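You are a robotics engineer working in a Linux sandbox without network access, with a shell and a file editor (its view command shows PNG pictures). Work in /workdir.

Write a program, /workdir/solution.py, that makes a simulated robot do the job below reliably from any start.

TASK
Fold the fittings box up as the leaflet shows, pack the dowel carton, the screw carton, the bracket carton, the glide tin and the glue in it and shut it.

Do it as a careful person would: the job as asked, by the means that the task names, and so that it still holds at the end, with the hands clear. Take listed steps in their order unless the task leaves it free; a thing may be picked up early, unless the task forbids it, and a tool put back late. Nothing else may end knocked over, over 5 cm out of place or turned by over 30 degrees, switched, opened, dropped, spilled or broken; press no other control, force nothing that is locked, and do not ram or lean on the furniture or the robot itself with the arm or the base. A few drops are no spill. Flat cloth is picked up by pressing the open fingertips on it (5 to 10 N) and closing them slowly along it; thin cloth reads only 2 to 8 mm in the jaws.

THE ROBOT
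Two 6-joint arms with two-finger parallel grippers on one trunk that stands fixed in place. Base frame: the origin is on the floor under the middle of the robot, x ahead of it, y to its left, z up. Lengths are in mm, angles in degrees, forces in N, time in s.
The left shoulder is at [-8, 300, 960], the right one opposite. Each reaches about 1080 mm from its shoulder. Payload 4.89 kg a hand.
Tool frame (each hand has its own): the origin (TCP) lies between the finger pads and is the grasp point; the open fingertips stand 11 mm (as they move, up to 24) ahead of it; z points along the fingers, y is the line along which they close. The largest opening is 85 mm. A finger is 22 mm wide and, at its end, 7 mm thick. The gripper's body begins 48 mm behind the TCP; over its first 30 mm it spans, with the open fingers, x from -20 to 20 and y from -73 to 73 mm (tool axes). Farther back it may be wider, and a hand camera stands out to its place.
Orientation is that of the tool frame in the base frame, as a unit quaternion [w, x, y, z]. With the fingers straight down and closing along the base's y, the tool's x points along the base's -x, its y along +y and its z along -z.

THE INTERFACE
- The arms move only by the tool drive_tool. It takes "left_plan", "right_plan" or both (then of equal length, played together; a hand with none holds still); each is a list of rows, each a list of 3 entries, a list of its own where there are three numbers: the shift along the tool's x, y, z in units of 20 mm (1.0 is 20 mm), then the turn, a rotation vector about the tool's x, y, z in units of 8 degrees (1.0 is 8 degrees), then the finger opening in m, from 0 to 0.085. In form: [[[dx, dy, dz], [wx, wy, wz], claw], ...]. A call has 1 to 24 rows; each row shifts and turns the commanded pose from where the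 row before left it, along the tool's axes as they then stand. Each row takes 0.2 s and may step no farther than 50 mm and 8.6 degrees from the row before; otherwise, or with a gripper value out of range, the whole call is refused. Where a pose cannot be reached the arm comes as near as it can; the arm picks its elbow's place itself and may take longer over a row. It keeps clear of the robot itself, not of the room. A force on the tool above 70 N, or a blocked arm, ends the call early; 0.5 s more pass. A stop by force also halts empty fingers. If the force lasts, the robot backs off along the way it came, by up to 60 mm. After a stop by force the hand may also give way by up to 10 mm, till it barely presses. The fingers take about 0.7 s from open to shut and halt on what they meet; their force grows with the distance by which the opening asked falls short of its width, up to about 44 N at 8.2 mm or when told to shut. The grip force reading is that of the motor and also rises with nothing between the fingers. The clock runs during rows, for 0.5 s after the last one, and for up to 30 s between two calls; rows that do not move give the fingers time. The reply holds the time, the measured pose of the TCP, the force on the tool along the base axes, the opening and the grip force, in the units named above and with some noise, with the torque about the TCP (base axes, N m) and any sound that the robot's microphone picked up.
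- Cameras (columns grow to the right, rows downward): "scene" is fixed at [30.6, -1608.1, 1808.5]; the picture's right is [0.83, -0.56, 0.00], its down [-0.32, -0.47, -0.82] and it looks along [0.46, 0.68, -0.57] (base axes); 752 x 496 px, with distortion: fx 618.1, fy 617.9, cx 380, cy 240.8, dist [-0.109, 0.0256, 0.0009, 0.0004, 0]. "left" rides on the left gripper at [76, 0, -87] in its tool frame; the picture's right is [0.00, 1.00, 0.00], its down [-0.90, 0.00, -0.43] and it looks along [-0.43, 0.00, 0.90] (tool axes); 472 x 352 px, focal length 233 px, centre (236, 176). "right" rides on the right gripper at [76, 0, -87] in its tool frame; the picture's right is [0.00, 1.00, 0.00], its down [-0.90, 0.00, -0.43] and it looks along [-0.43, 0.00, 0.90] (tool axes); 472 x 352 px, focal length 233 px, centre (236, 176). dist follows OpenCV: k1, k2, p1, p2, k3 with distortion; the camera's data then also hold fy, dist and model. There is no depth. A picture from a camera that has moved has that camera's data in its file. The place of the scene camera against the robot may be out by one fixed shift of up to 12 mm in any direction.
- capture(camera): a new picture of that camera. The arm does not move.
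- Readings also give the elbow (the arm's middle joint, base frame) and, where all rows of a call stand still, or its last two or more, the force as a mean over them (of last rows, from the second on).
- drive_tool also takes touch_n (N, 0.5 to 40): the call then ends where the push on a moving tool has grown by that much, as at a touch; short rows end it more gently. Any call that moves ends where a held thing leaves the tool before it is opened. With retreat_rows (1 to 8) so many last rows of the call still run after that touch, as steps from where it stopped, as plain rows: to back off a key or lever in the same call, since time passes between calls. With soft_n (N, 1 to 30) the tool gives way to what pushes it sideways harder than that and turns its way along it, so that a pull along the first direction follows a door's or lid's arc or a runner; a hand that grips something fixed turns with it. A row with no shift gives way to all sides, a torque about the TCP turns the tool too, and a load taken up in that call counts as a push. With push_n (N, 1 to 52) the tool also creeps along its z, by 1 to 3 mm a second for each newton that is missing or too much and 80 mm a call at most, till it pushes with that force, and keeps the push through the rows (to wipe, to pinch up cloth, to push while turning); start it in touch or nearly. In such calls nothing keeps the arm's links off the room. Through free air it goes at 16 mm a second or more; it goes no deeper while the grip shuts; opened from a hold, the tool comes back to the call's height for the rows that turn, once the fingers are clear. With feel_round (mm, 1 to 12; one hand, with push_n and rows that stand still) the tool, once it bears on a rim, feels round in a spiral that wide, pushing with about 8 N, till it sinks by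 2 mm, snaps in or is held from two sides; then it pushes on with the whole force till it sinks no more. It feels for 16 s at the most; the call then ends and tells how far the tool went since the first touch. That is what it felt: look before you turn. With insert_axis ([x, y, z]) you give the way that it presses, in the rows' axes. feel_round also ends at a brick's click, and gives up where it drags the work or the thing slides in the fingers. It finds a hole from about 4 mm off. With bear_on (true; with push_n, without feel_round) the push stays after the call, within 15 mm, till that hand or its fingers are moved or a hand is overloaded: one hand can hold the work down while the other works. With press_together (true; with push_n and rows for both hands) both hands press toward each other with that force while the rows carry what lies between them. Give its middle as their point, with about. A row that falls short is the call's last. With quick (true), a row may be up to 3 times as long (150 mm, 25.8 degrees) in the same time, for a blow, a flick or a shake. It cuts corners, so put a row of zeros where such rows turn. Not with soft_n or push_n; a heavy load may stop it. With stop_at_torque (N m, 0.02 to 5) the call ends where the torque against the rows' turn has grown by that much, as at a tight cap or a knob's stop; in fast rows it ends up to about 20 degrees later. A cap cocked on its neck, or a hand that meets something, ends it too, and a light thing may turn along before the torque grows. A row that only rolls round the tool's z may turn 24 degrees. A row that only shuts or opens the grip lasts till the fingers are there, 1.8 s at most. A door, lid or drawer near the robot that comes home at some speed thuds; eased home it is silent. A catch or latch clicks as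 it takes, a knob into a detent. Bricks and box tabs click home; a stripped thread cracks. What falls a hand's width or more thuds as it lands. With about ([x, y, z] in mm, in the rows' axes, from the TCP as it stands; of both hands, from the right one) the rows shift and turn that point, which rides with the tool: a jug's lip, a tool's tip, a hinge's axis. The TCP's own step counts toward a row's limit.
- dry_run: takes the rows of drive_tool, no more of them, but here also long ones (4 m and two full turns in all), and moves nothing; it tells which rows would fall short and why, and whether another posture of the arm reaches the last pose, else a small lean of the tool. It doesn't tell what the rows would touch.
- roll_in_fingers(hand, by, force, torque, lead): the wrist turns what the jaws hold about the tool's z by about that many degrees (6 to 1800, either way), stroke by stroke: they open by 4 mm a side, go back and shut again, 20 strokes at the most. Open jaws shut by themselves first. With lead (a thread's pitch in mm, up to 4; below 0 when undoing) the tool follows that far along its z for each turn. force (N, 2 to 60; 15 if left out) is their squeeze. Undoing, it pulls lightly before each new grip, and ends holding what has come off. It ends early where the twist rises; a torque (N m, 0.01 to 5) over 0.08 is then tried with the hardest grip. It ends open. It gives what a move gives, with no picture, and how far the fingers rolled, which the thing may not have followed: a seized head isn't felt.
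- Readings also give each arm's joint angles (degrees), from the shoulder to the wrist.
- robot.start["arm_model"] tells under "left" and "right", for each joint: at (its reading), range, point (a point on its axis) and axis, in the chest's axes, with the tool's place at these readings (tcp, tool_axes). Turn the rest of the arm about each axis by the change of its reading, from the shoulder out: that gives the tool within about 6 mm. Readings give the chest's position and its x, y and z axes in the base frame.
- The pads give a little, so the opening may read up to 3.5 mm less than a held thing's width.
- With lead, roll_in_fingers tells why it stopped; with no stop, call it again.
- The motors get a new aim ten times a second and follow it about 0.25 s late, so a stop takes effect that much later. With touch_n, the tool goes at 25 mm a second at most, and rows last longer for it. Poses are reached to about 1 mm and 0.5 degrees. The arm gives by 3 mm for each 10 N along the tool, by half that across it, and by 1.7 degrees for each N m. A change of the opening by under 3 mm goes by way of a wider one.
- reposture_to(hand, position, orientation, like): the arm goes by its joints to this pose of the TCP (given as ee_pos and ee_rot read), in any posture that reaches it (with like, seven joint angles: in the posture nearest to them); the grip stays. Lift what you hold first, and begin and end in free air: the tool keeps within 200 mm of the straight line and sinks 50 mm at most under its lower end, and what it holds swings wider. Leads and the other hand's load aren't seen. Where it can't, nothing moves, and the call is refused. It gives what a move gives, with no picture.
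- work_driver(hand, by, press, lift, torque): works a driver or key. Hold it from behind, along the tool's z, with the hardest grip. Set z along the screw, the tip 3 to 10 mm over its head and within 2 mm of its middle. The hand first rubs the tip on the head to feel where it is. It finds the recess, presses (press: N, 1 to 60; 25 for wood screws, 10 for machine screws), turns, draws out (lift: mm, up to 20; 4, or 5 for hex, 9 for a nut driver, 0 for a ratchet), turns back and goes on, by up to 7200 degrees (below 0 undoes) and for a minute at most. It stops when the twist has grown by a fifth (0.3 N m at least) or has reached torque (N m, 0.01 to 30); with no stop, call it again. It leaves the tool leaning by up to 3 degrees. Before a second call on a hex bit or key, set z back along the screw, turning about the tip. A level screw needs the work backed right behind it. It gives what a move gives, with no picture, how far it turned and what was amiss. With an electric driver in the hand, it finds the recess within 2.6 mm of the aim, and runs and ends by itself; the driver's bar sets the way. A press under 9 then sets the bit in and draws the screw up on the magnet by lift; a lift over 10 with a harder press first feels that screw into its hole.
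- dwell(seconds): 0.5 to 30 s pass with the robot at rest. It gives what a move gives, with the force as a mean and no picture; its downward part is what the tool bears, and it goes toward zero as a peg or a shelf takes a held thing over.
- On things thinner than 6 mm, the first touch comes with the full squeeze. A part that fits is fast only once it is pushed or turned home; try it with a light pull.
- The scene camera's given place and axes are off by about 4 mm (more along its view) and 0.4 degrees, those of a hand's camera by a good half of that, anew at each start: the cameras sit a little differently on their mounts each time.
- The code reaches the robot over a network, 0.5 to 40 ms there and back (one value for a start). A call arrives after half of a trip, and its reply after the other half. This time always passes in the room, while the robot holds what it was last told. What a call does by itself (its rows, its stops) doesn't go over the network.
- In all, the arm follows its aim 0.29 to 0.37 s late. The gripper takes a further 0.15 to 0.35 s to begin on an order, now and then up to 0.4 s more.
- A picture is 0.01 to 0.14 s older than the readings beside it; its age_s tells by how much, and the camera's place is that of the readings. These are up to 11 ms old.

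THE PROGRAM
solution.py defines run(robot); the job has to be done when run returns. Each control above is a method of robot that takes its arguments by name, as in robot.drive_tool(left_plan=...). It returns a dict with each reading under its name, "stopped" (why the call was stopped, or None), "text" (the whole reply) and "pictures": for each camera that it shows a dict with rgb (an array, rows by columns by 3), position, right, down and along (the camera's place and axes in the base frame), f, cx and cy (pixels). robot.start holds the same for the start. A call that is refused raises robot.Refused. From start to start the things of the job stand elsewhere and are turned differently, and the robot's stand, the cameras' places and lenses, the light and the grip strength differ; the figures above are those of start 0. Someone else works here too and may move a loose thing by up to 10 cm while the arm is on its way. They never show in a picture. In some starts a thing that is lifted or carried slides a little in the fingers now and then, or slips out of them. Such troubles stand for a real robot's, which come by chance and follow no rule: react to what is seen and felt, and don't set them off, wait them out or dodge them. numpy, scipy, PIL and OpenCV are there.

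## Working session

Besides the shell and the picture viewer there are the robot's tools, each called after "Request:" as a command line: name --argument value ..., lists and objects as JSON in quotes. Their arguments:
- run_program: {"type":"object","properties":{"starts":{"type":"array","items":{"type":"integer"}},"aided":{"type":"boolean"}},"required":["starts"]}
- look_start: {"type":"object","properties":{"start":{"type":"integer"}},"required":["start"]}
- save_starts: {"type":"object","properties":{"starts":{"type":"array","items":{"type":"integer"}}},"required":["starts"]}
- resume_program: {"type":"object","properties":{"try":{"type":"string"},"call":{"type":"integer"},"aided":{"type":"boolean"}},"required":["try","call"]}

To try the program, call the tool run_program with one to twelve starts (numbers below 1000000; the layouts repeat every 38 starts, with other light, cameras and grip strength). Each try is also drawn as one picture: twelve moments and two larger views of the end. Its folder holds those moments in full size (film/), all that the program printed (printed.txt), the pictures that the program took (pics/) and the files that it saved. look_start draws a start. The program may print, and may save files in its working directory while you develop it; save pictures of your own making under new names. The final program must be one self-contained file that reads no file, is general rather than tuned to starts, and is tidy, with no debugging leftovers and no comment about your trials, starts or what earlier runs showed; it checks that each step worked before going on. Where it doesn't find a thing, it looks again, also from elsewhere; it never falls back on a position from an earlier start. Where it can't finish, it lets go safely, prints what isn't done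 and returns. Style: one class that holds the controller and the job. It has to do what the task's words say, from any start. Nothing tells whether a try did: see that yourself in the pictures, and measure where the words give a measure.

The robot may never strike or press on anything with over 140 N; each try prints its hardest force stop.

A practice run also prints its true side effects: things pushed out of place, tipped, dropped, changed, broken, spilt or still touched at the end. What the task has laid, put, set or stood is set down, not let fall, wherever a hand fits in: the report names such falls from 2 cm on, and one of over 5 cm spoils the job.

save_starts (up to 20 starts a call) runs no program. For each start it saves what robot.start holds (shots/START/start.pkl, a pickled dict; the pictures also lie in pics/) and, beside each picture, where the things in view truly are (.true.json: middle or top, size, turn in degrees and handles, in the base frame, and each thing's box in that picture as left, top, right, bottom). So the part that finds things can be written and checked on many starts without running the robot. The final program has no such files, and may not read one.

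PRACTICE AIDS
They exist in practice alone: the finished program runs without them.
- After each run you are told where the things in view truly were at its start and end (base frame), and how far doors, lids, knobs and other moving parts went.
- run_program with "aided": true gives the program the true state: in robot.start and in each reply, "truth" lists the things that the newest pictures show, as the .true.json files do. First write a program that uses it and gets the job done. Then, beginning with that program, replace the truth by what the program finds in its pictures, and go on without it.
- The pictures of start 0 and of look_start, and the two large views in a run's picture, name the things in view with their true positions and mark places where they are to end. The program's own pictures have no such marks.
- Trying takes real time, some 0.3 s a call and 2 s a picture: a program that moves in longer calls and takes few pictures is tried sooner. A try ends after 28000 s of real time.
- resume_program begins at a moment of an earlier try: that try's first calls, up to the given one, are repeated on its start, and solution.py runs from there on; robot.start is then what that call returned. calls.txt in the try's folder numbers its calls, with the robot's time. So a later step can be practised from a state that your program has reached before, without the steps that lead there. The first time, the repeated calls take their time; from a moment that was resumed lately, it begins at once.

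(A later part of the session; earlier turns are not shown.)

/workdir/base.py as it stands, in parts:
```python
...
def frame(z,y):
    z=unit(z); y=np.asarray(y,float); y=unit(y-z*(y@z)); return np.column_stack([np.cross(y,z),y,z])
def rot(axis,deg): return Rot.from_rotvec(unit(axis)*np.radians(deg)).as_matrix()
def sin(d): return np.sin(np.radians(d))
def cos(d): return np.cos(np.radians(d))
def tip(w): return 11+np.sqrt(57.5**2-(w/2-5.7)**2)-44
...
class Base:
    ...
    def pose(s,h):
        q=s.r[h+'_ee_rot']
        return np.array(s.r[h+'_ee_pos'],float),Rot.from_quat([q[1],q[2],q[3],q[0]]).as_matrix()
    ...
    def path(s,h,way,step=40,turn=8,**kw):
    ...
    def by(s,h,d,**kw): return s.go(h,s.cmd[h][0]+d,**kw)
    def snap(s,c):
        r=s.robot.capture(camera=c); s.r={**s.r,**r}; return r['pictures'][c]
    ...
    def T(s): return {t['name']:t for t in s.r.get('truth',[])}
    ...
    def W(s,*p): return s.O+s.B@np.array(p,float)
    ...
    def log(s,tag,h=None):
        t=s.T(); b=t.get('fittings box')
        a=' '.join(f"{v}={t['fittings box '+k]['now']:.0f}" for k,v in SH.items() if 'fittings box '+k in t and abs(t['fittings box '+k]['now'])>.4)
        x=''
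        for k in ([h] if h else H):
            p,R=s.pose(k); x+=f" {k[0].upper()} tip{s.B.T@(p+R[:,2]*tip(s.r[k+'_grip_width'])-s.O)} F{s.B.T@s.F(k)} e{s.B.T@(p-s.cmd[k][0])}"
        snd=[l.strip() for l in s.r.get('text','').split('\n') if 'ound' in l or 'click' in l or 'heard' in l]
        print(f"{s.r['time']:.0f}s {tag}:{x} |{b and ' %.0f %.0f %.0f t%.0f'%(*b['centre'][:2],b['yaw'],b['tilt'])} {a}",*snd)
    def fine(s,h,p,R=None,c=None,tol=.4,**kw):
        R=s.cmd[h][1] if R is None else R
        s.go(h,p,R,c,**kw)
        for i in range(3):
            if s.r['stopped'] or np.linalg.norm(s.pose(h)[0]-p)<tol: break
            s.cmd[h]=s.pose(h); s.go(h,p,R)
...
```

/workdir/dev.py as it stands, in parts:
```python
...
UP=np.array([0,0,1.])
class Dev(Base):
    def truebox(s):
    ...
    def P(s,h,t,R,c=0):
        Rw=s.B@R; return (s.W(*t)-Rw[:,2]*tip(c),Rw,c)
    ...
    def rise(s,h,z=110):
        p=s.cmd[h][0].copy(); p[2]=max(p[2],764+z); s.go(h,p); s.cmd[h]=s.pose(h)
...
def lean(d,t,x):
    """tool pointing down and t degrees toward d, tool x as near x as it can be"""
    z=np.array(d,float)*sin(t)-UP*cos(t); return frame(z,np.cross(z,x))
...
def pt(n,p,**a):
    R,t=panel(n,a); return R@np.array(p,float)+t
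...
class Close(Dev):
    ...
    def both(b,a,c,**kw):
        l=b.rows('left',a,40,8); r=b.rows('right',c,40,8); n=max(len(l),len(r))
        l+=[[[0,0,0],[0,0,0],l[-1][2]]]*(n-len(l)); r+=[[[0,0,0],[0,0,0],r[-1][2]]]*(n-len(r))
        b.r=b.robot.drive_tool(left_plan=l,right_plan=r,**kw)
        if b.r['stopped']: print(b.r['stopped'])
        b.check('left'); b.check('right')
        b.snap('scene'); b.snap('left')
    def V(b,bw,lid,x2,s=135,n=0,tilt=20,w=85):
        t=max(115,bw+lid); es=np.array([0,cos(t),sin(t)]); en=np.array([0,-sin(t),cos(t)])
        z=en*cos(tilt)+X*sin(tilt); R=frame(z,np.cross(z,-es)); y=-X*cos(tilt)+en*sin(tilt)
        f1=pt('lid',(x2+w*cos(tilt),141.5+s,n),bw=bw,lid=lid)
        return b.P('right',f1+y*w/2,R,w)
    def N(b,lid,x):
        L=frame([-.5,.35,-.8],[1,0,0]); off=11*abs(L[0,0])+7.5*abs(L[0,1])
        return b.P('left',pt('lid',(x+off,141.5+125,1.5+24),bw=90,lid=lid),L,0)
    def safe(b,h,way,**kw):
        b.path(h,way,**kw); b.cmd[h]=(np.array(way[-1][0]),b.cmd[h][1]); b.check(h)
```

```bash
cd /workdir; awk '$2>521 && $2<526' runs/036_start10/calls.txt | tr '\n' ';'; echo
cat > solution.py <<'EOF'
import sys,os
sys.path.insert(0,'/workdir')
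from dev import *
def run(robot):
  try: go(robot)
  except SystemExit: pass
def go(robot):
    b=Close(robot); W=b.W; D=b.D; b.claw={'left':30,'right':85}; V=b.V; N=b.N
    b.r=robot.dwell(seconds=.5); b.cmd={h:b.pose(h) for h in H}
    b.snap('right'); b.snap('left'); b.snap('scene'); b.truebox()
    b.safe('left',[(np.array([620,200,1000]),None,0)])
    h='right'
    for n,to,ax in [('glue',(32,-22),0),('glide tin',(-50,-22),90),('bracket carton',(59,50),90),('dowel carton',(0,42),90),('screw carton',(-59,46),90)]:
      for k in range(3):
        b.path(h,[(np.array([720,-720,960]),frame(-UP,[0,1,0]),85)]); b.snap(h); b.snap('scene'); T=b.T()
        it=T[n]; w=it['size'][1]; y=it['yaw'] if cos(it['yaw'])>0 else it['yaw']+180
        if k: print(it)
        if n=='glide tin': y=0
        R=frame(-UP,[-sin(y),cos(y),0]); g=np.r_[it['centre'][:2],750+tip(w)]
        b.safe(h,[(g+UP*50,R,w+24),(g,),(g,None,0)],step=48); wd=b.r['right_grip_width']
        t=min([b.yaw+ax+k for k in (-360,-180,0,180)],key=lambda t:abs((t-y+180)%360-180)+abs((t+180)%360-180)*.5)
        R2=frame(-UP,[-sin(t),cos(t),0]); g2=W(*to,13+tip(w))
        b.carry=True; b.path(h,[(g+UP*35,),(np.r_[800,-600,g[2]+25],R2)],step=48)
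        if not b.r['stopped']:
            r=robot.dwell(seconds=3); print(n,wd,r['right_mean force'])
            b.path(h,[(W(-170,130,35+tip(w)),),(W(-170,60,75+tip(w)),),(g2+UP*62,),(g2+UP*6,)],step=48)
        b.carry=False
        if b.r['stopped']:
            b.log('slip',h); b.go(h,np.r_[b.cmd[h][0][:2],900]); continue
        b.fine(h,g2+UP*4); b.by(h,-UP*8,touch_n=3); b.log('set',h)
        b.path(h,[(b.cmd[h][0]+UP*.5,None,w+10)]*2+[(g2+UP*62,),(W(-170,60,140),),(np.r_[800,-500,930],)],step=48); break
    print('empty',robot.dwell(seconds=3)['right_mean force'])
    b.snap('scene'); b.snap(h); b.truebox(); b.log('packed')
    b.safe(h,[b.P(h,(-110,420,200),lean([0,-1,0],30,[0,1,0]),85),(W(-100,430,150),V(35,0,-130)[1]),V(22,0,-130,150,-10)]); b.snap('scene'); b.log('under',h)
    b.safe('left',[N(20,175)])
    for a in (35,50,65,80,90):
        b.safe(h,[V(k,0,-130,150-max(0,k-50)*.375) for k in (a-7,a)]); b.snap('scene'); b.snap('left'); b.log(f'bw {a}',h)
    b.both([N(20,135)],[V(90,k,-130) for k in (7,14,20)]); b.log('lid 20')
    b.both([N(20,x) for x in (125,115,105,98,98)],[V(90,20,-x) for x in (125,115,105,98,98)]); b.log('wings')
    for a in (30,40,50,60,70):
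        b.both([N(k,98) for k in (a-5,a)],[V(90,k,-98) for k in (a-5,a)]); b.log(f'lid {a}')
    b.both([N(70,x) for x in (110,130)],[V(90,70,-x) for x in (105,110)]); b.log('wings free')
    b.path(h,[V(90,70,-110,n=-k) for k in (5,10,20,30)]); b.snap('scene'); b.snap('left'); b.log('lid free')
    b.r=robot.dwell(seconds=10); b.snap('scene'); b.snap('left'); b.log('dwelt')
EOF
```

```text
335 522.9 s drive_tool;336 522.9 s capture;337 522.9 s capture;338 522.9 s capture;
```

Request:
resume_program --try "036_start10" --call 335 --aided true

```text
start 10: the program ran to its end; ended at 677 s after 106 calls; force stops 0; side effects: kit box lid is still touched; kit box left dust is still touched; kit box flap is still touched; kit box right dust is still touched; picture: runs/037_start10/film.png
truly, at the start (base frame, mm): fittings box middle [769.0, -367.0, 741.0], turned 175.0 degrees; dowel carton middle [642.0, -113.0, 753.0], turned 96.0 degrees; fittings box inside top [769.0, -368.0, 743.0], turned 175.0 degrees; screw carton middle [662.0, -17.0, 752.0], turned 71.0 degrees; bracket carton middle [939.0, -176.0, 754.0], turned 30.0 degrees; glide tin middle [781.0, -107.0, 751.0], turned 172.0 degrees; glue middle [837.0, -16.0, 750.0], turned -42.0 degrees; fittings box right side middle [642.0, -356.0, 741.0], turned to 0.0 degrees (shut 90.0, open 0.0); fittings box right back ear middle [632.0, -471.0, 741.0], turned to 0.0 degrees (shut 90.0, open 0.0); fittings box right front ear middle [653.0, -238.0, 741.0], turned to -0.0 degrees (shut 90.0, open 0.0); fittings box right lid wing middle [632.0, -587.0, 741.0], turned to 0.0 degrees (shut 90.0, open 0.0); fittings box back wall middle [758.0, -483.0, 741.0], turned to -0.0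 degrees (shut 90.0, open 0.0); fittings box front wall middle [779.0, -250.0, 741.0], turned to -0.0 degrees (shut 90.0, open 0.0); fittings box wall top middle [781.0, -222.0, 741.0], turned to -0.0 degrees (shut 90.0, open 0.0); fittings box inner wall middle [784.0, -194.0, 741.0], turned to -0.0 degrees (shut 90.0, open 0.0); fittings box lid middle [749.0, -594.0, 741.0], turned to 0.0 degrees (shut 90.0, open 0.0)
truly, at the end (base frame, mm): fittings box middle [775.0, -72.0, 741.0], turned 165.0 degrees; bracket carton middle [701.0, -108.0, 757.0], turned 76.0 degrees; glide tin middle [830.0, -69.0, 754.0], turned -150.0 degrees; glue middle [751.0, -44.0, 753.0], turned -15.0 degrees; fittings box left lid wing middle [874.0, -116.0, 844.0], turned to 58.9 degrees (shut 90.0, open 0.0); fittings box right lid wing middle [681.0, -61.0, 843.0], turned to 101.3 degrees (shut 90.0, open 0.0); fittings box lid middle [767.0, -101.0, 854.0], turned to 43.4 degrees (shut 90.0, open 0.0); fittings box right side middle [676.0, -44.0, 767.0], turned to 88.8 degrees (shut 90.0, open 0.0); fittings box lid flap middle [786.0, -31.0, 900.0], turned to 97.2 degrees (shut 90.0, open 0.0); fittings box left side middle [873.0, -99.0, 767.0], turned to 88.3 degrees (shut 90.0, open 0.0); fittings box left back ear middle [823.0, -174.0, 767.0], turned to 94.3 degrees (shut 90.0, open 0.0); fittings box wall top middle [798.0, 14.0, 792.0], turned to 81.7 degrees (shut 90.0, open 0.0); fittings box back wall middle [750.0, -160.0, 767.0], turned to 90.7 degrees (shut 90.0, open 0.0); fittings box inner wall middle [797.0, 10.0, 768.0], turned to 97.4 degrees (shut 90.0, open 0.0); fittings box front wall middle [799.0, 17.0, 767.0], turned to 89.5 degrees (shut 90.0,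 open 0.0); fittings box right back ear middle [680.0, -135.0, 767.0], turned to 94.0 degrees (shut 90.0, open 0.0)
truly, parts that move: fittings box right side turns from 90 (shut) to 0 (open) degrees: 0 at the start, 0 to 88.8 on the way, 88.8 at the end; fittings box right back ear turns from 90 (shut) to 0 (open) degrees: 0 at the start, 0 to 94 on the way, 94 at the end; fittings box right front ear turns from 90 (shut) to 0 (open) degrees: -0 at the start, -0 to -0 on the way, -0 at the end; fittings box right lid wing turns from 90 (shut) to 0 (open) degrees: 0 at the start, 0 to 103.1 on the way, 101.3 at the end; fittings box back wall turns from 90 (shut) to 0 (open) degrees: -0 at the start, -0 to 90.7 on the way, 90.7 at the end; fittings box front wall turns from 90 (shut) to 0 (open) degrees: -0 at the start, -0 to 89.6 on the way, 89.5 at the end; fittings box wall top turns from 90 (shut) to 0 (open) degrees: -0 at the start, -0 to 81.8 on the way, 81.7 at the end; fittings box inner wall turns from 90 (shut) to 0 (open) degrees: -0 at the start, -0 to 98.7 on the way, 97.4 at the end
8 wt=82 bw=38 lid=-0 flap=95 Rw=56 Lw=57
666s bw 50: R tip[-87.9 208.2 147. ] F[ 0.3 -0.4 -0.6] e[ 2.2  0.2 -0.5] | 764 -101 150 t0 Rs=89 Ls=89 Rbe=89 Lbe=88 bw=52 lid=1 flap=95 Rw=56 Lw=57
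667s bw 65: R tip[-87.7 163.2 169.7] F[ 0.1 -0.1  0.6] e[ 2.3  1.4 -1.1] | 764 -101 150 t0 Rs=89 Ls=89 Rbe=89 Lbe=88 bw=64 lid=4 flap=95 Rw=56 Lw=57
668s bw 80: R tip[-88.1 114.4 179.6] F[-0.1  1.1  0.6] e[ 2.   1.9 -1.3] | 764 -101 150 t0 Rs=89 Ls=89 Rbe=89 Lbe=88 bw=77 lid=6 flap=95 Rw=56 Lw=57
670s bw 90: R tip[-88.8  81.9 181.1] F[ 0.4  1.1 -1. ] e[1.3 2.1 0.8] | 764 -100 150 t0 Rs=89 Ls=89 Rbe=89 Lbe=89 bw=85 lid=7 flap=95 Rw=56 Lw=57
671s lid 20: L tip[140.5  25.3 162.1] F[0.9 0.1 0.4] e[-1.  -0.9  1.4] R tip[-88.9  33.9 173.5] F[0.5 1.  1.1] e[1.2 0.3 0.8] | 769 -81 154 t0 Rs=89 Ls=89 Rbe=90 wt=82 bw=90 lid=10 flap=95 Rw=56 Lw=57
672s wings: L tip[104.3  26.1 161.2] F[ 3.5 -0.8 -0.5] e[-0.1 -0.   0.5] R tip[-58.4  35.2 172.4] F[-4.2  0.2  1.9] e[-0.2  1.5 -0.4] | 764 -69 161 t0 Rs=89 Ls=89 Rbe=90 Lbe=90 bw=89 lid=8 flap=94 Rw=99 Lw=60
674s lid 30: L tip[105.2   7.6 148.5] F[ 2.  -0.8 -0.3] e[ 0.7 -0.6  0.8] R tip[-56.9  14.4 162.1] F[-0.6  0.8  1.8] e[1.2 1.7 0.2] | 766 -70 162 t0 Rs=89 Ls=89 Rbe=90 wt=82 bw=90 lid=16 flap=94 Rw=101 Lw=60
675s lid 40: L tip[105.1  -7.6 131.3] F[ 2.2  0.5 -1.3] e[ 0.6 -0.4 -0.6] R tip[-58.   -4.2 148. ] F[-2.3  1.3  3.8] e[0.1 1.  1.4] | 770 -71 163 t0 Rs=89 Ls=89 Rbe=90 wt=82 bw=90 lid=26 flap=94 Rw=100 Lw=59
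676s lid 50: L tip[105.  -18.7 112.3] F[ 1.9 -1.  -1.9] e[ 0.5  1.  -1.1] R tip[-57.9 -18.9 130.9] F[-2.8  0.4  4.1] e[0.3 1.4 2.6] | 771 -73 164 t0 Rs=89 Ls=89 Rbe=90 fw=90 wt=82 iw=97 bw=90 lid=38 flap=94 Rw=103 Lw=60
677s ABORT: L tip[104.7 -30.   97.2] F[ 6.2 -3.   7.4] e[ 0.4 -1.2  3.8] R tip[-60. -29. 121.] F[-0.8 10.7 22.2] e[-1.9  2.9 13.1] | 775 -72 165 t0 Rs=89 Ls=88 Rbe=94 fw=90 wt=82 iw=97 bw=91 lid=43 flap=97 Rw=101 Lw=59
8.7, 0.0, 99.1, 164.8, 62.2, 88.3]
left_elbow: [314.5, 339.5, 1290.7]
right_ee_pos: [831.2, -112.3, 869.9]
right_ee_rot: [0.142, -0.517, 0.799, 0.274]
right_wrist_force: [-4.7, -9.7, 22.2]
right_torque: [0.13, -0.02, 0.37]
right_grip_width: 85.4
right_grasp_force: 2.1
right_joint angles: [2.3, 51.4, 0.0, 62.0, 111.0, 54.2, -64.1]
right_elbow: [389.2, -398.4, 1224.9]
left joints allow a turn about the tool's z of: [260.0, -80.0]
right joints allow a turn about the tool's z of: [230.0, -110.0]
chest position: [-0.9, 0.2, 960.0]
chest axes: [[1.0, 0.0, 0.001], [0.0, 1.0, 0.0], [-0.001, 0.0, 1.0]]
```

```bash
cd /workdir; cat runs/037*/printed.txt | cut -c1-260 | sed 's/Rs=.*iw=9[0-9]//' | head -24
```

```text
box [ 764.8 -101.6  740. ] 150.02 9
glue 33.9 [-0.04, -0.19, -0.28]
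546s set: R tip[ 31.7 -21.9  11.7] F[-0.8 -0.4  0.8] e[0. 0. 0.] | 764 -101 150 t0  bw=34 lid=-0
glide tin 42.5 [0.02, -0.15, -0.17]
572s set: R tip[-50.4 -21.5  11.5] F[-0.7 -0.   1.6] e[0. 0. 0.] | 764 -101 150 t0  bw=34 Lw=57
bracket carton 42.8 [0.06, 0.08, -0.13]
599s set: R tip[59.2 51.1 11.5] F[-1.2  0.8 -0.2] e[0. 0. 0.] | 764 -101 150 t0  bw=34 Rw=56
dowel carton 42.9 [-0.09, 0.01, -0.23]
624s set: R tip[ 0.5 41.6  9.8] F[-0.1  0.3  1.9] e[ 0.5 -0.4  1. ] | 764 -101 150 t0  bw=34 lid=-1
screw carton 39.8 [0.01, -0.04, -0.54]
650s set: R tip[-59.   45.8  15.4] F[ 0.4 -0.7  0.4] e[0. 0. 0.] | 764 -101 150 t0  bw=34 Lw=57
empty [-0.08, -0.07, -0.04]
box [ 764.2 -100.6  740. ] 149.63 8
654s packed: L tip[ 274.4 -185.8  236.8] F[-0.1 -0.2 -0.3] e[-1.9  0.7  1. ] R tip[-231.7  327.2  169.9] F[-0.7  0.8  0.5] e[1.2 0.9 1.1] | 764 -101 150 t0 Rs=89 Lbe=88 fw=90 wt=82 bw=34 lid=-1 flap=95 Lw=57
661s under: R tip[-88.1 269.2  60.1] F[-0.4  0.1 -0.4] e[1.9 1.2 0.5] | 764 -101 150 t0 Rs=89 Ls=89 Rbe=89 Lbe=88 bw=34 lid=-1 flap=95 Rw=56 Lw=57
665s bw 35: R tip[-88.  244.3 109.1] F[-0.5  0.1 -0.5] e[2.1 1.3 0.4] | 764 -101 150 t0 Rs=89 Rbe=89 Lbe=88 wt=82 bw=38 lid=-0 flap=95 Rw=56 Lw=57
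666s bw 50: R tip[-87.9 208.2 147. ] F[ 0.3 -0.4 -0.6] e[ 2.2  0.2 -0.5] | 764 -101 150 t0 Rs=89 Ls=89 Rbe=89 Lbe=88 bw=52 lid=1 flap=95 Rw=56 Lw=57
667s bw 65: R tip[-87.7 163.2 169.7] F[ 0.1 -0.1  0.6] e[ 2.3  1.4 -1.1] | 764 -101 150 t0 Rs=89 Ls=89 Rbe=89 Lbe=88 bw=64 lid=4 flap=95 Rw=56 Lw=57
668s bw 80: R tip[-88.1 114.4 179.6] F[-0.1  1.1  0.6] e[ 2.   1.9 -1.3] | 764 -101 150 t0 Rs=89 Ls=89 Rbe=89 Lbe=88 bw=77 lid=6 flap=95 Rw=56 Lw=57
670s bw 90: R tip[-88.8  81.9 181.1] F[ 0.4  1.1 -1. ] e[1.3 2.1 0.8] | 764 -100 150 t0 Rs=89 Ls=89 Rbe=89 Lbe=89 bw=85 lid=7 flap=95 Rw=56 Lw=57
671s lid 20: L tip[140.5  25.3 162.1] F[0.9 0.1 0.4] e[-1.  -0.9  1.4] R tip[-88.9  33.9 173.5] F[0.5 1.  1.1] e[1.2 0.3 0.8] | 769 -81 154 t0 Rs=89 Ls=89 Rbe=90 wt=82 bw=90 lid=10 flap=95 Rw=56 Lw=57
672s wings: L tip[104.3  26.1 161.2] F[ 3.5 -0.8 -0.5] e[-0.1 -0.   0.5] R tip[-58.4  35.2 172.4] F[-4.2  0.2  1.9] e[-0.2  1.5 -0.4] | 764 -69 161 t0 Rs=89 Ls=89 Rbe=90 Lbe=90 bw=89 lid=8 flap=94 Rw=99 Lw=60
674s lid 30: L tip[105.2   7.6 148.5] F[ 2.  -0.8 -0.3] e[ 0.7 -0.6  0.8] R tip[-56.9  14.4 162.1] F[-0.6  0.8  1.8] e[1.2 1.7 0.2] | 766 -70 162 t0 Rs=89 Ls=89 Rbe=90 wt=82 bw=90 lid=16 flap=94 Rw=101 Lw=60
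675s lid 40: L tip[105.1  -7.6 131.3] F[ 2.2  0.5 -1.3] e[ 0.6 -0.4 -0.6] R tip[-58.   -4.2 148. ] F[-2.3  1.3  3.8] e[0.1 1.  1.4] | 770 -71 163 t0 Rs=89 Ls=89 Rbe=90 wt=82 bw=90 lid=26 flap=94 Rw=100 Lw=59
```

```bash
cd /workdir; awk '$2>484 && $2<497' runs/034_start10/calls.txt | tr '\n' ';'; echo; grep -n " ear:\|grip:" runs/034_start10/printed.txt | cut -c1-120
python3 - <<'EOF'
s=open('dev.py').read()
s=s.replace("def N(b,lid,x):","def N(b,lid,x,bw=90):").replace("(x+off,141.5+125,1.5+24),bw=90,lid=lid)","(x+off,141.5+125,1.5+24),bw=bw,lid=lid)")
open('dev.py','w').write(s)
EOF
cat > solution.py <<'EOF'
import sys,os
sys.path.insert(0,'/workdir')
from dev import *
def run(robot):
  try: go(robot)
  except SystemExit: pass
def go(robot):
    b=Close(robot); W=b.W; D=b.D; b.claw={'left':0,'right':0}; V=b.V; N=b.N
    b.r=robot.dwell(seconds=.5); b.cmd={h:b.pose(h) for h in H}
    b.snap('right'); b.snap('left'); b.snap('scene'); b.truebox(); h='right'
    def Q(a,w=0,l=0,up=0,dx=0): return b.P(h,pt('lid',(97.2+dx,235,15+up),bw=a,lid=l),lean([0,1,0],a+l-48,[0,-1,0]),w)
    b.safe(h,[b.P(h,(60,200,130),lean([0,1,0],0,[0,-1,0]),50),Q(0,50,0,70,8),Q(0,50,0,0,8),Q(0,30)]+[Q(0)]*4); b.log('grip',h)
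    b.safe(h,[Q(0,0,l) for l in range(0,61,5)]); b.snap('scene'); b.log('lid',h)
    b.safe(h,[Q(a,0,60-a*50/90) for a in range(0,91,6)]); b.snap('scene'); b.log('up',h)
    b.r=robot.dwell(seconds=4); b.snap(h)
    b.safe(h,[Q(a,0,22) for a in (80,70,60,50,45)]); b.snap('scene'); b.log('down',h)
    b.safe(h,[Q(45,44,22,0,8)]*3+[Q(45,44,22,60,8)]); b.snap(h); b.snap('scene'); b.log('off')
    b.safe(h,[b.P(h,(60,150,300),lean([0,1,0],0,[0,-1,0]),85),(np.array([700,-550,1050]),frame(-UP,[1,0,0]),85)]); b.snap(h); b.snap('scene'); b.log('off')
    h='left'; G=lean([0,1,0],0,[1,0,0]); b.rise(h,100)
    b.safe(h,[b.P(h,(0,-88,100),G,30),b.P(h,(0,-88,22),G,30)]); b.path(h,[b.P(h,(0,-88,22),G,0)]*4)
    b.O=np.array([762,-100,740.]); b.B=rot(UP,150)
    b.safe(h,[b.P(h,(0,-88,22),G,0)],step=10,turn=4); b.path(h,[b.P(h,(0,-88,22),G,30)]*3+[b.P(h,(0,-88,110),G,30)])
    b.snap('right'); b.snap('left'); b.snap('scene'); b.truebox(); b.log('turned')
    b.safe('left',[(np.array([620,200,1000]),None,0)])
    h='right'
    for n,to,ax in [('glue',(32,-22),0),('glide tin',(-50,-22),90),('bracket carton',(59,50),90),('dowel carton',(0,42),90),('screw carton',(-59,46),90)]:
      for k in range(3):
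        b.path(h,[(np.array([720,-720,960]),frame(-UP,[0,1,0]),85)]); b.snap(h); b.snap('scene'); T=b.T()
        it=T[n]; w=it['size'][1]; y=it['yaw'] if cos(it['yaw'])>0 else it['yaw']+180
        if k: print(it)
        if n=='glide tin': y=0
        R=frame(-UP,[-sin(y),cos(y),0]); g=np.r_[it['centre'][:2],750+tip(w)]
        b.safe(h,[(g+UP*50,R,w+24),(g,),(g,None,0)],step=48); wd=b.r['right_grip_width']
        t=min([b.yaw+ax+k for k in (-360,-180,0,180)],key=lambda t:abs((t-y+180)%360-180)+abs((t+180)%360-180)*.5)
        R2=frame(-UP,[-sin(t),cos(t),0]); g2=W(*to,13+tip(w))
        b.carry=True; b.path(h,[(g+UP*35,),(np.r_[800,-600,g[2]+25],R2),(W(-170,130,35+tip(w)),),(W(-170,60,75+tip(w)),),(g2+UP*62,),(g2+UP*6,)],step=48)
        b.carry=False
        if b.r['stopped']:
            b.log('slip',h); b.go(h,np.r_[b.cmd[h][0][:2],900]); continue
        b.fine(h,g2+UP*4); b.by(h,-UP*8,touch_n=3); b.log('set',h)
        b.path(h,[(b.cmd[h][0]+UP*.5,None,w+10)]*2+[(g2+UP*62,),(W(-190,50,140),),(np.r_[830,-500,930],)],step=48); break
    b.snap('scene'); b.snap(h); b.truebox(); b.log('packed')
    b.safe(h,[b.P(h,(-110,400,200),lean([0,-1,0],30,[0,1,0]),85),(W(-100,400,180),V(35,0,-130)[1]),V(35,10,-130,135,-20)]); b.snap('scene'); b.log('under',h)
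    b.safe('left',[N(20,175,70)])
    for a in (45,58,70):
        b.safe(h,[V(k,20,-130) for k in (a-7,a)]); b.snap('scene'); b.snap('left'); b.log(f'bw {a}',h)
    b.both([N(20,x,70) for x in (135,125,115,105,98,98)],[V(70,20,-x) for x in (130,125,115,105,98,98)]); b.log('wings')
    for a in (80,88):
        b.both([N(22,98,k) for k in (a-5,a)],[V(k,22,-98) for k in (a-5,a)]); b.log(f'bw {a}')
    for a in (30,40,50,60,70):
        b.both([N(k,98,88) for k in (a-5,a)],[V(88,k,-98) for k in (a-5,a)]); b.log(f'lid {a}')
    b.both([N(70,x) for x in (110,130)],[V(90,70,-x) for x in (105,110)]); b.log('wings free')
    b.path(h,[V(90,70,-110,n=-k) for k in (5,10,20,30)]); b.snap('scene'); b.snap('left'); b.log('lid free')
    b.r=robot.dwell(seconds=10); b.snap('scene'); b.snap('left'); b.log('dwelt')
EOF
```

```text
309 484.4 s drive_tool;310 484.4 s capture;311 490.6 s drive_tool;312 491.4 s drive_tool;313 495.8 s drive_tool;314 495.8 s capture;
32:475s ear: L tip[-31.3 -28.9   6.7] F[-0.9  2.4 29.3] e[-2.2  0.5 -0.3] R tip[64.3 93.4 75.3] F[-0.3 -0.7  0. ] e[1.6 
35:484s ear: L tip[-31.3 -29.1   6.7] F[-0.5  0.9 28.6] e[-2.2  0.4 -0.3] R tip[-62.7  93.2  75.4] F[-0.4 -0.4 -1.2] e[0
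36:491s grip: R tip[ 96.7 236.1  13.7] F[-2.3 -1.1  0.4] e[-0.3  1.3 -0.3] | 763 -65 -178 t0 Rs=89 Ls=89 Lfe=90 Rbe=89 L
```

```bash
cd /workdir; ls; ls runs | tail -5; cat solution.py
```

```text
__pycache__
base.py
dev.py
geo.py
kin.py
pics
runs
shots
solution.py
start0
v
033_start10
034_start10
035_start10
036_start10
037_start10
import sys,os
sys.path.insert(0,'/workdir')
from dev import *
def run(robot):
  try: go(robot)
  except SystemExit: pass
def go(robot):
    b=Close(robot); W=b.W; D=b.D; b.claw={'left':0,'right':0}; V=b.V; N=b.N
    b.r=robot.dwell(seconds=.5); b.cmd={h:b.pose(h) for h in H}
    b.snap('right'); b.snap('left'); b.snap('scene'); b.truebox(); h='right'
    def Q(a,w=0,l=0,up=0,dx=0): return b.P(h,pt('lid',(97.2+dx,235,15+up),bw=a,lid=l),lean([0,1,0],a+l-48,[0,-1,0]),w)
    b.safe(h,[b.P(h,(60,200,130),lean([0,1,0],0,[0,-1,0]),50),Q(0,50,0,70,8),Q(0,50,0,0,8),Q(0,30)]+[Q(0)]*4); b.log('grip',h)
    b.safe(h,[Q(0,0,l) for l in range(0,61,5)]); b.snap('scene'); b.log('lid',h)
    b.safe(h,[Q(a,0,60-a*50/90) for a in range(0,91,6)]); b.snap('scene'); b.log('up',h)
    b.r=robot.dwell(seconds=4); b.snap(h)
    b.safe(h,[Q(a,0,22) for a in (80,70,60,50,45)]); b.snap('scene'); b.log('down',h)
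    b.safe(h,[Q(45,44,22,0,8)]*3+[Q(45,44,22,60,8)]); b.snap(h); b.snap('scene'); b.log('off')
    b.safe(h,[b.P(h,(60,150,300),lean([0,1,0],0,[0,-1,0]),85),(np.array([700,-550,1050]),frame(-UP,[1,0,0]),85)]); b.snap(h); b.snap('scene'); b.log('off')
    h='left'; G=lean([0,1,0],0,[1,0,0]); b.rise(h,100)
    b.safe(h,[b.P(h,(0,-88,100),G,30),b.P(h,(0,-88,22),G,30)]); b.path(h,[b.P(h,(0,-88,22),G,0)]*4)
    b.O=np.array([762,-100,740.]); b.B=rot(UP,150)
    b.safe(h,[b.P(h,(0,-88,22),G,0)],step=10,turn=4); b.path(h,[b.P(h,(0,-88,22),G,30)]*3+[b.P(h,(0,-88,110),G,30)])
    b.snap('right'); b.snap('left'); b.snap('scene'); b.truebox(); b.log('turned')
    b.safe('left',[(np.array([620,200,1000]),None,0)])
    h='right'
    for n,to,ax in [('glue',(32,-22),0),('glide tin',(-50,-22),90),('bracket carton',(59,50),90),('dowel carton',(0,42),90),('screw carton',(-59,46),90)]:
      for k in range(3):
        b.path(h,[(np.array([720,-720,960]),frame(-UP,[0,1,0]),85)]); b.snap(h); b.snap('scene'); T=b.T()
        it=T[n]; w=it['size'][1]; y=it['yaw'] if cos(it['yaw'])>0 else it['yaw']+180
        if k: print(it)
        if n=='glide tin': y=0
        R=frame(-UP,[-sin(y),cos(y),0]); g=np.r_[it['centre'][:2],750+tip(w)]
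        b.safe(h,[(g+UP*50,R,w+24),(g,),(g,None,0)],step=48); wd=b.r['right_grip_width']
        t=min([b.yaw+ax+k for k in (-360,-180,0,180)],key=lambda t:abs((t-y+180)%360-180)+abs((t+180)%360-180)*.5)
        R2=frame(-UP,[-sin(t),cos(t),0]); g2=W(*to,13+tip(w))
        b.carry=True; b.path(h,[(g+UP*35,),(np.r_[800,-600,g[2]+25],R2),(W(-170,130,35+tip(w)),),(W(-170,60,75+tip(w)),),(g2+UP*62,),(g2+UP*6,)],step=48)
        b.carry=False
        if b.r['stopped']:
            b.log('slip',h); b.go(h,np.r_[b.cmd[h][0][:2],900]); continue
        b.fine(h,g2+UP*4); b.by(h,-UP*8,touch_n=3); b.log('set',h)
        b.path(h,[(b.cmd[h][0]+UP*.5,None,w+10)]*2+[(g2+UP*62,),(W(-190,50,140),),(np.r_[830,-500,930],)],step=48); break
    b.snap('scene'); b.snap(h); b.truebox(); b.log('packed')
    b.safe(h,[b.P(h,(-110,400,200),lean([0,-1,0],30,[0,1,0]),85),(W(-100,400,180),V(35,0,-130)[1]),V(35,10,-130,135,-20)]); b.snap('scene'); b.log('under',h)
    b.safe('left',[N(20,175,70)])
    for a in (45,58,70):
        b.safe(h,[V(k,20,-130) for k in (a-7,a)]); b.snap('scene'); b.snap('left'); b.log(f'bw {a}',h)
    b.both([N(20,x,70) for x in (135,125,115,105,98,98)],[V(70,20,-x) for x in (130,125,115,105,98,98)]); b.log('wings')
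    for a in (80,88):
        b.both([N(22,98,k) for k in (a-5,a)],[V(k,22,-98) for k in (a-5,a)]); b.log(f'bw {a}')
    for a in (30,40,50,60,70):
        b.both([N(k,98,88) for k in (a-5,a)],[V(88,k,-98) for k in (a-5,a)]); b.log(f'lid {a}')
    b.both([N(70,x) for x in (110,130)],[V(90,70,-x) for x in (105,110)]); b.log('wings free')
    b.path(h,[V(90,70,-110,n=-k) for k in (5,10,20,30)]); b.snap('scene'); b.snap('left'); b.log('lid free')
    b.r=robot.dwell(seconds=10); b.snap('scene'); b.snap('left'); b.log('dwelt')
```

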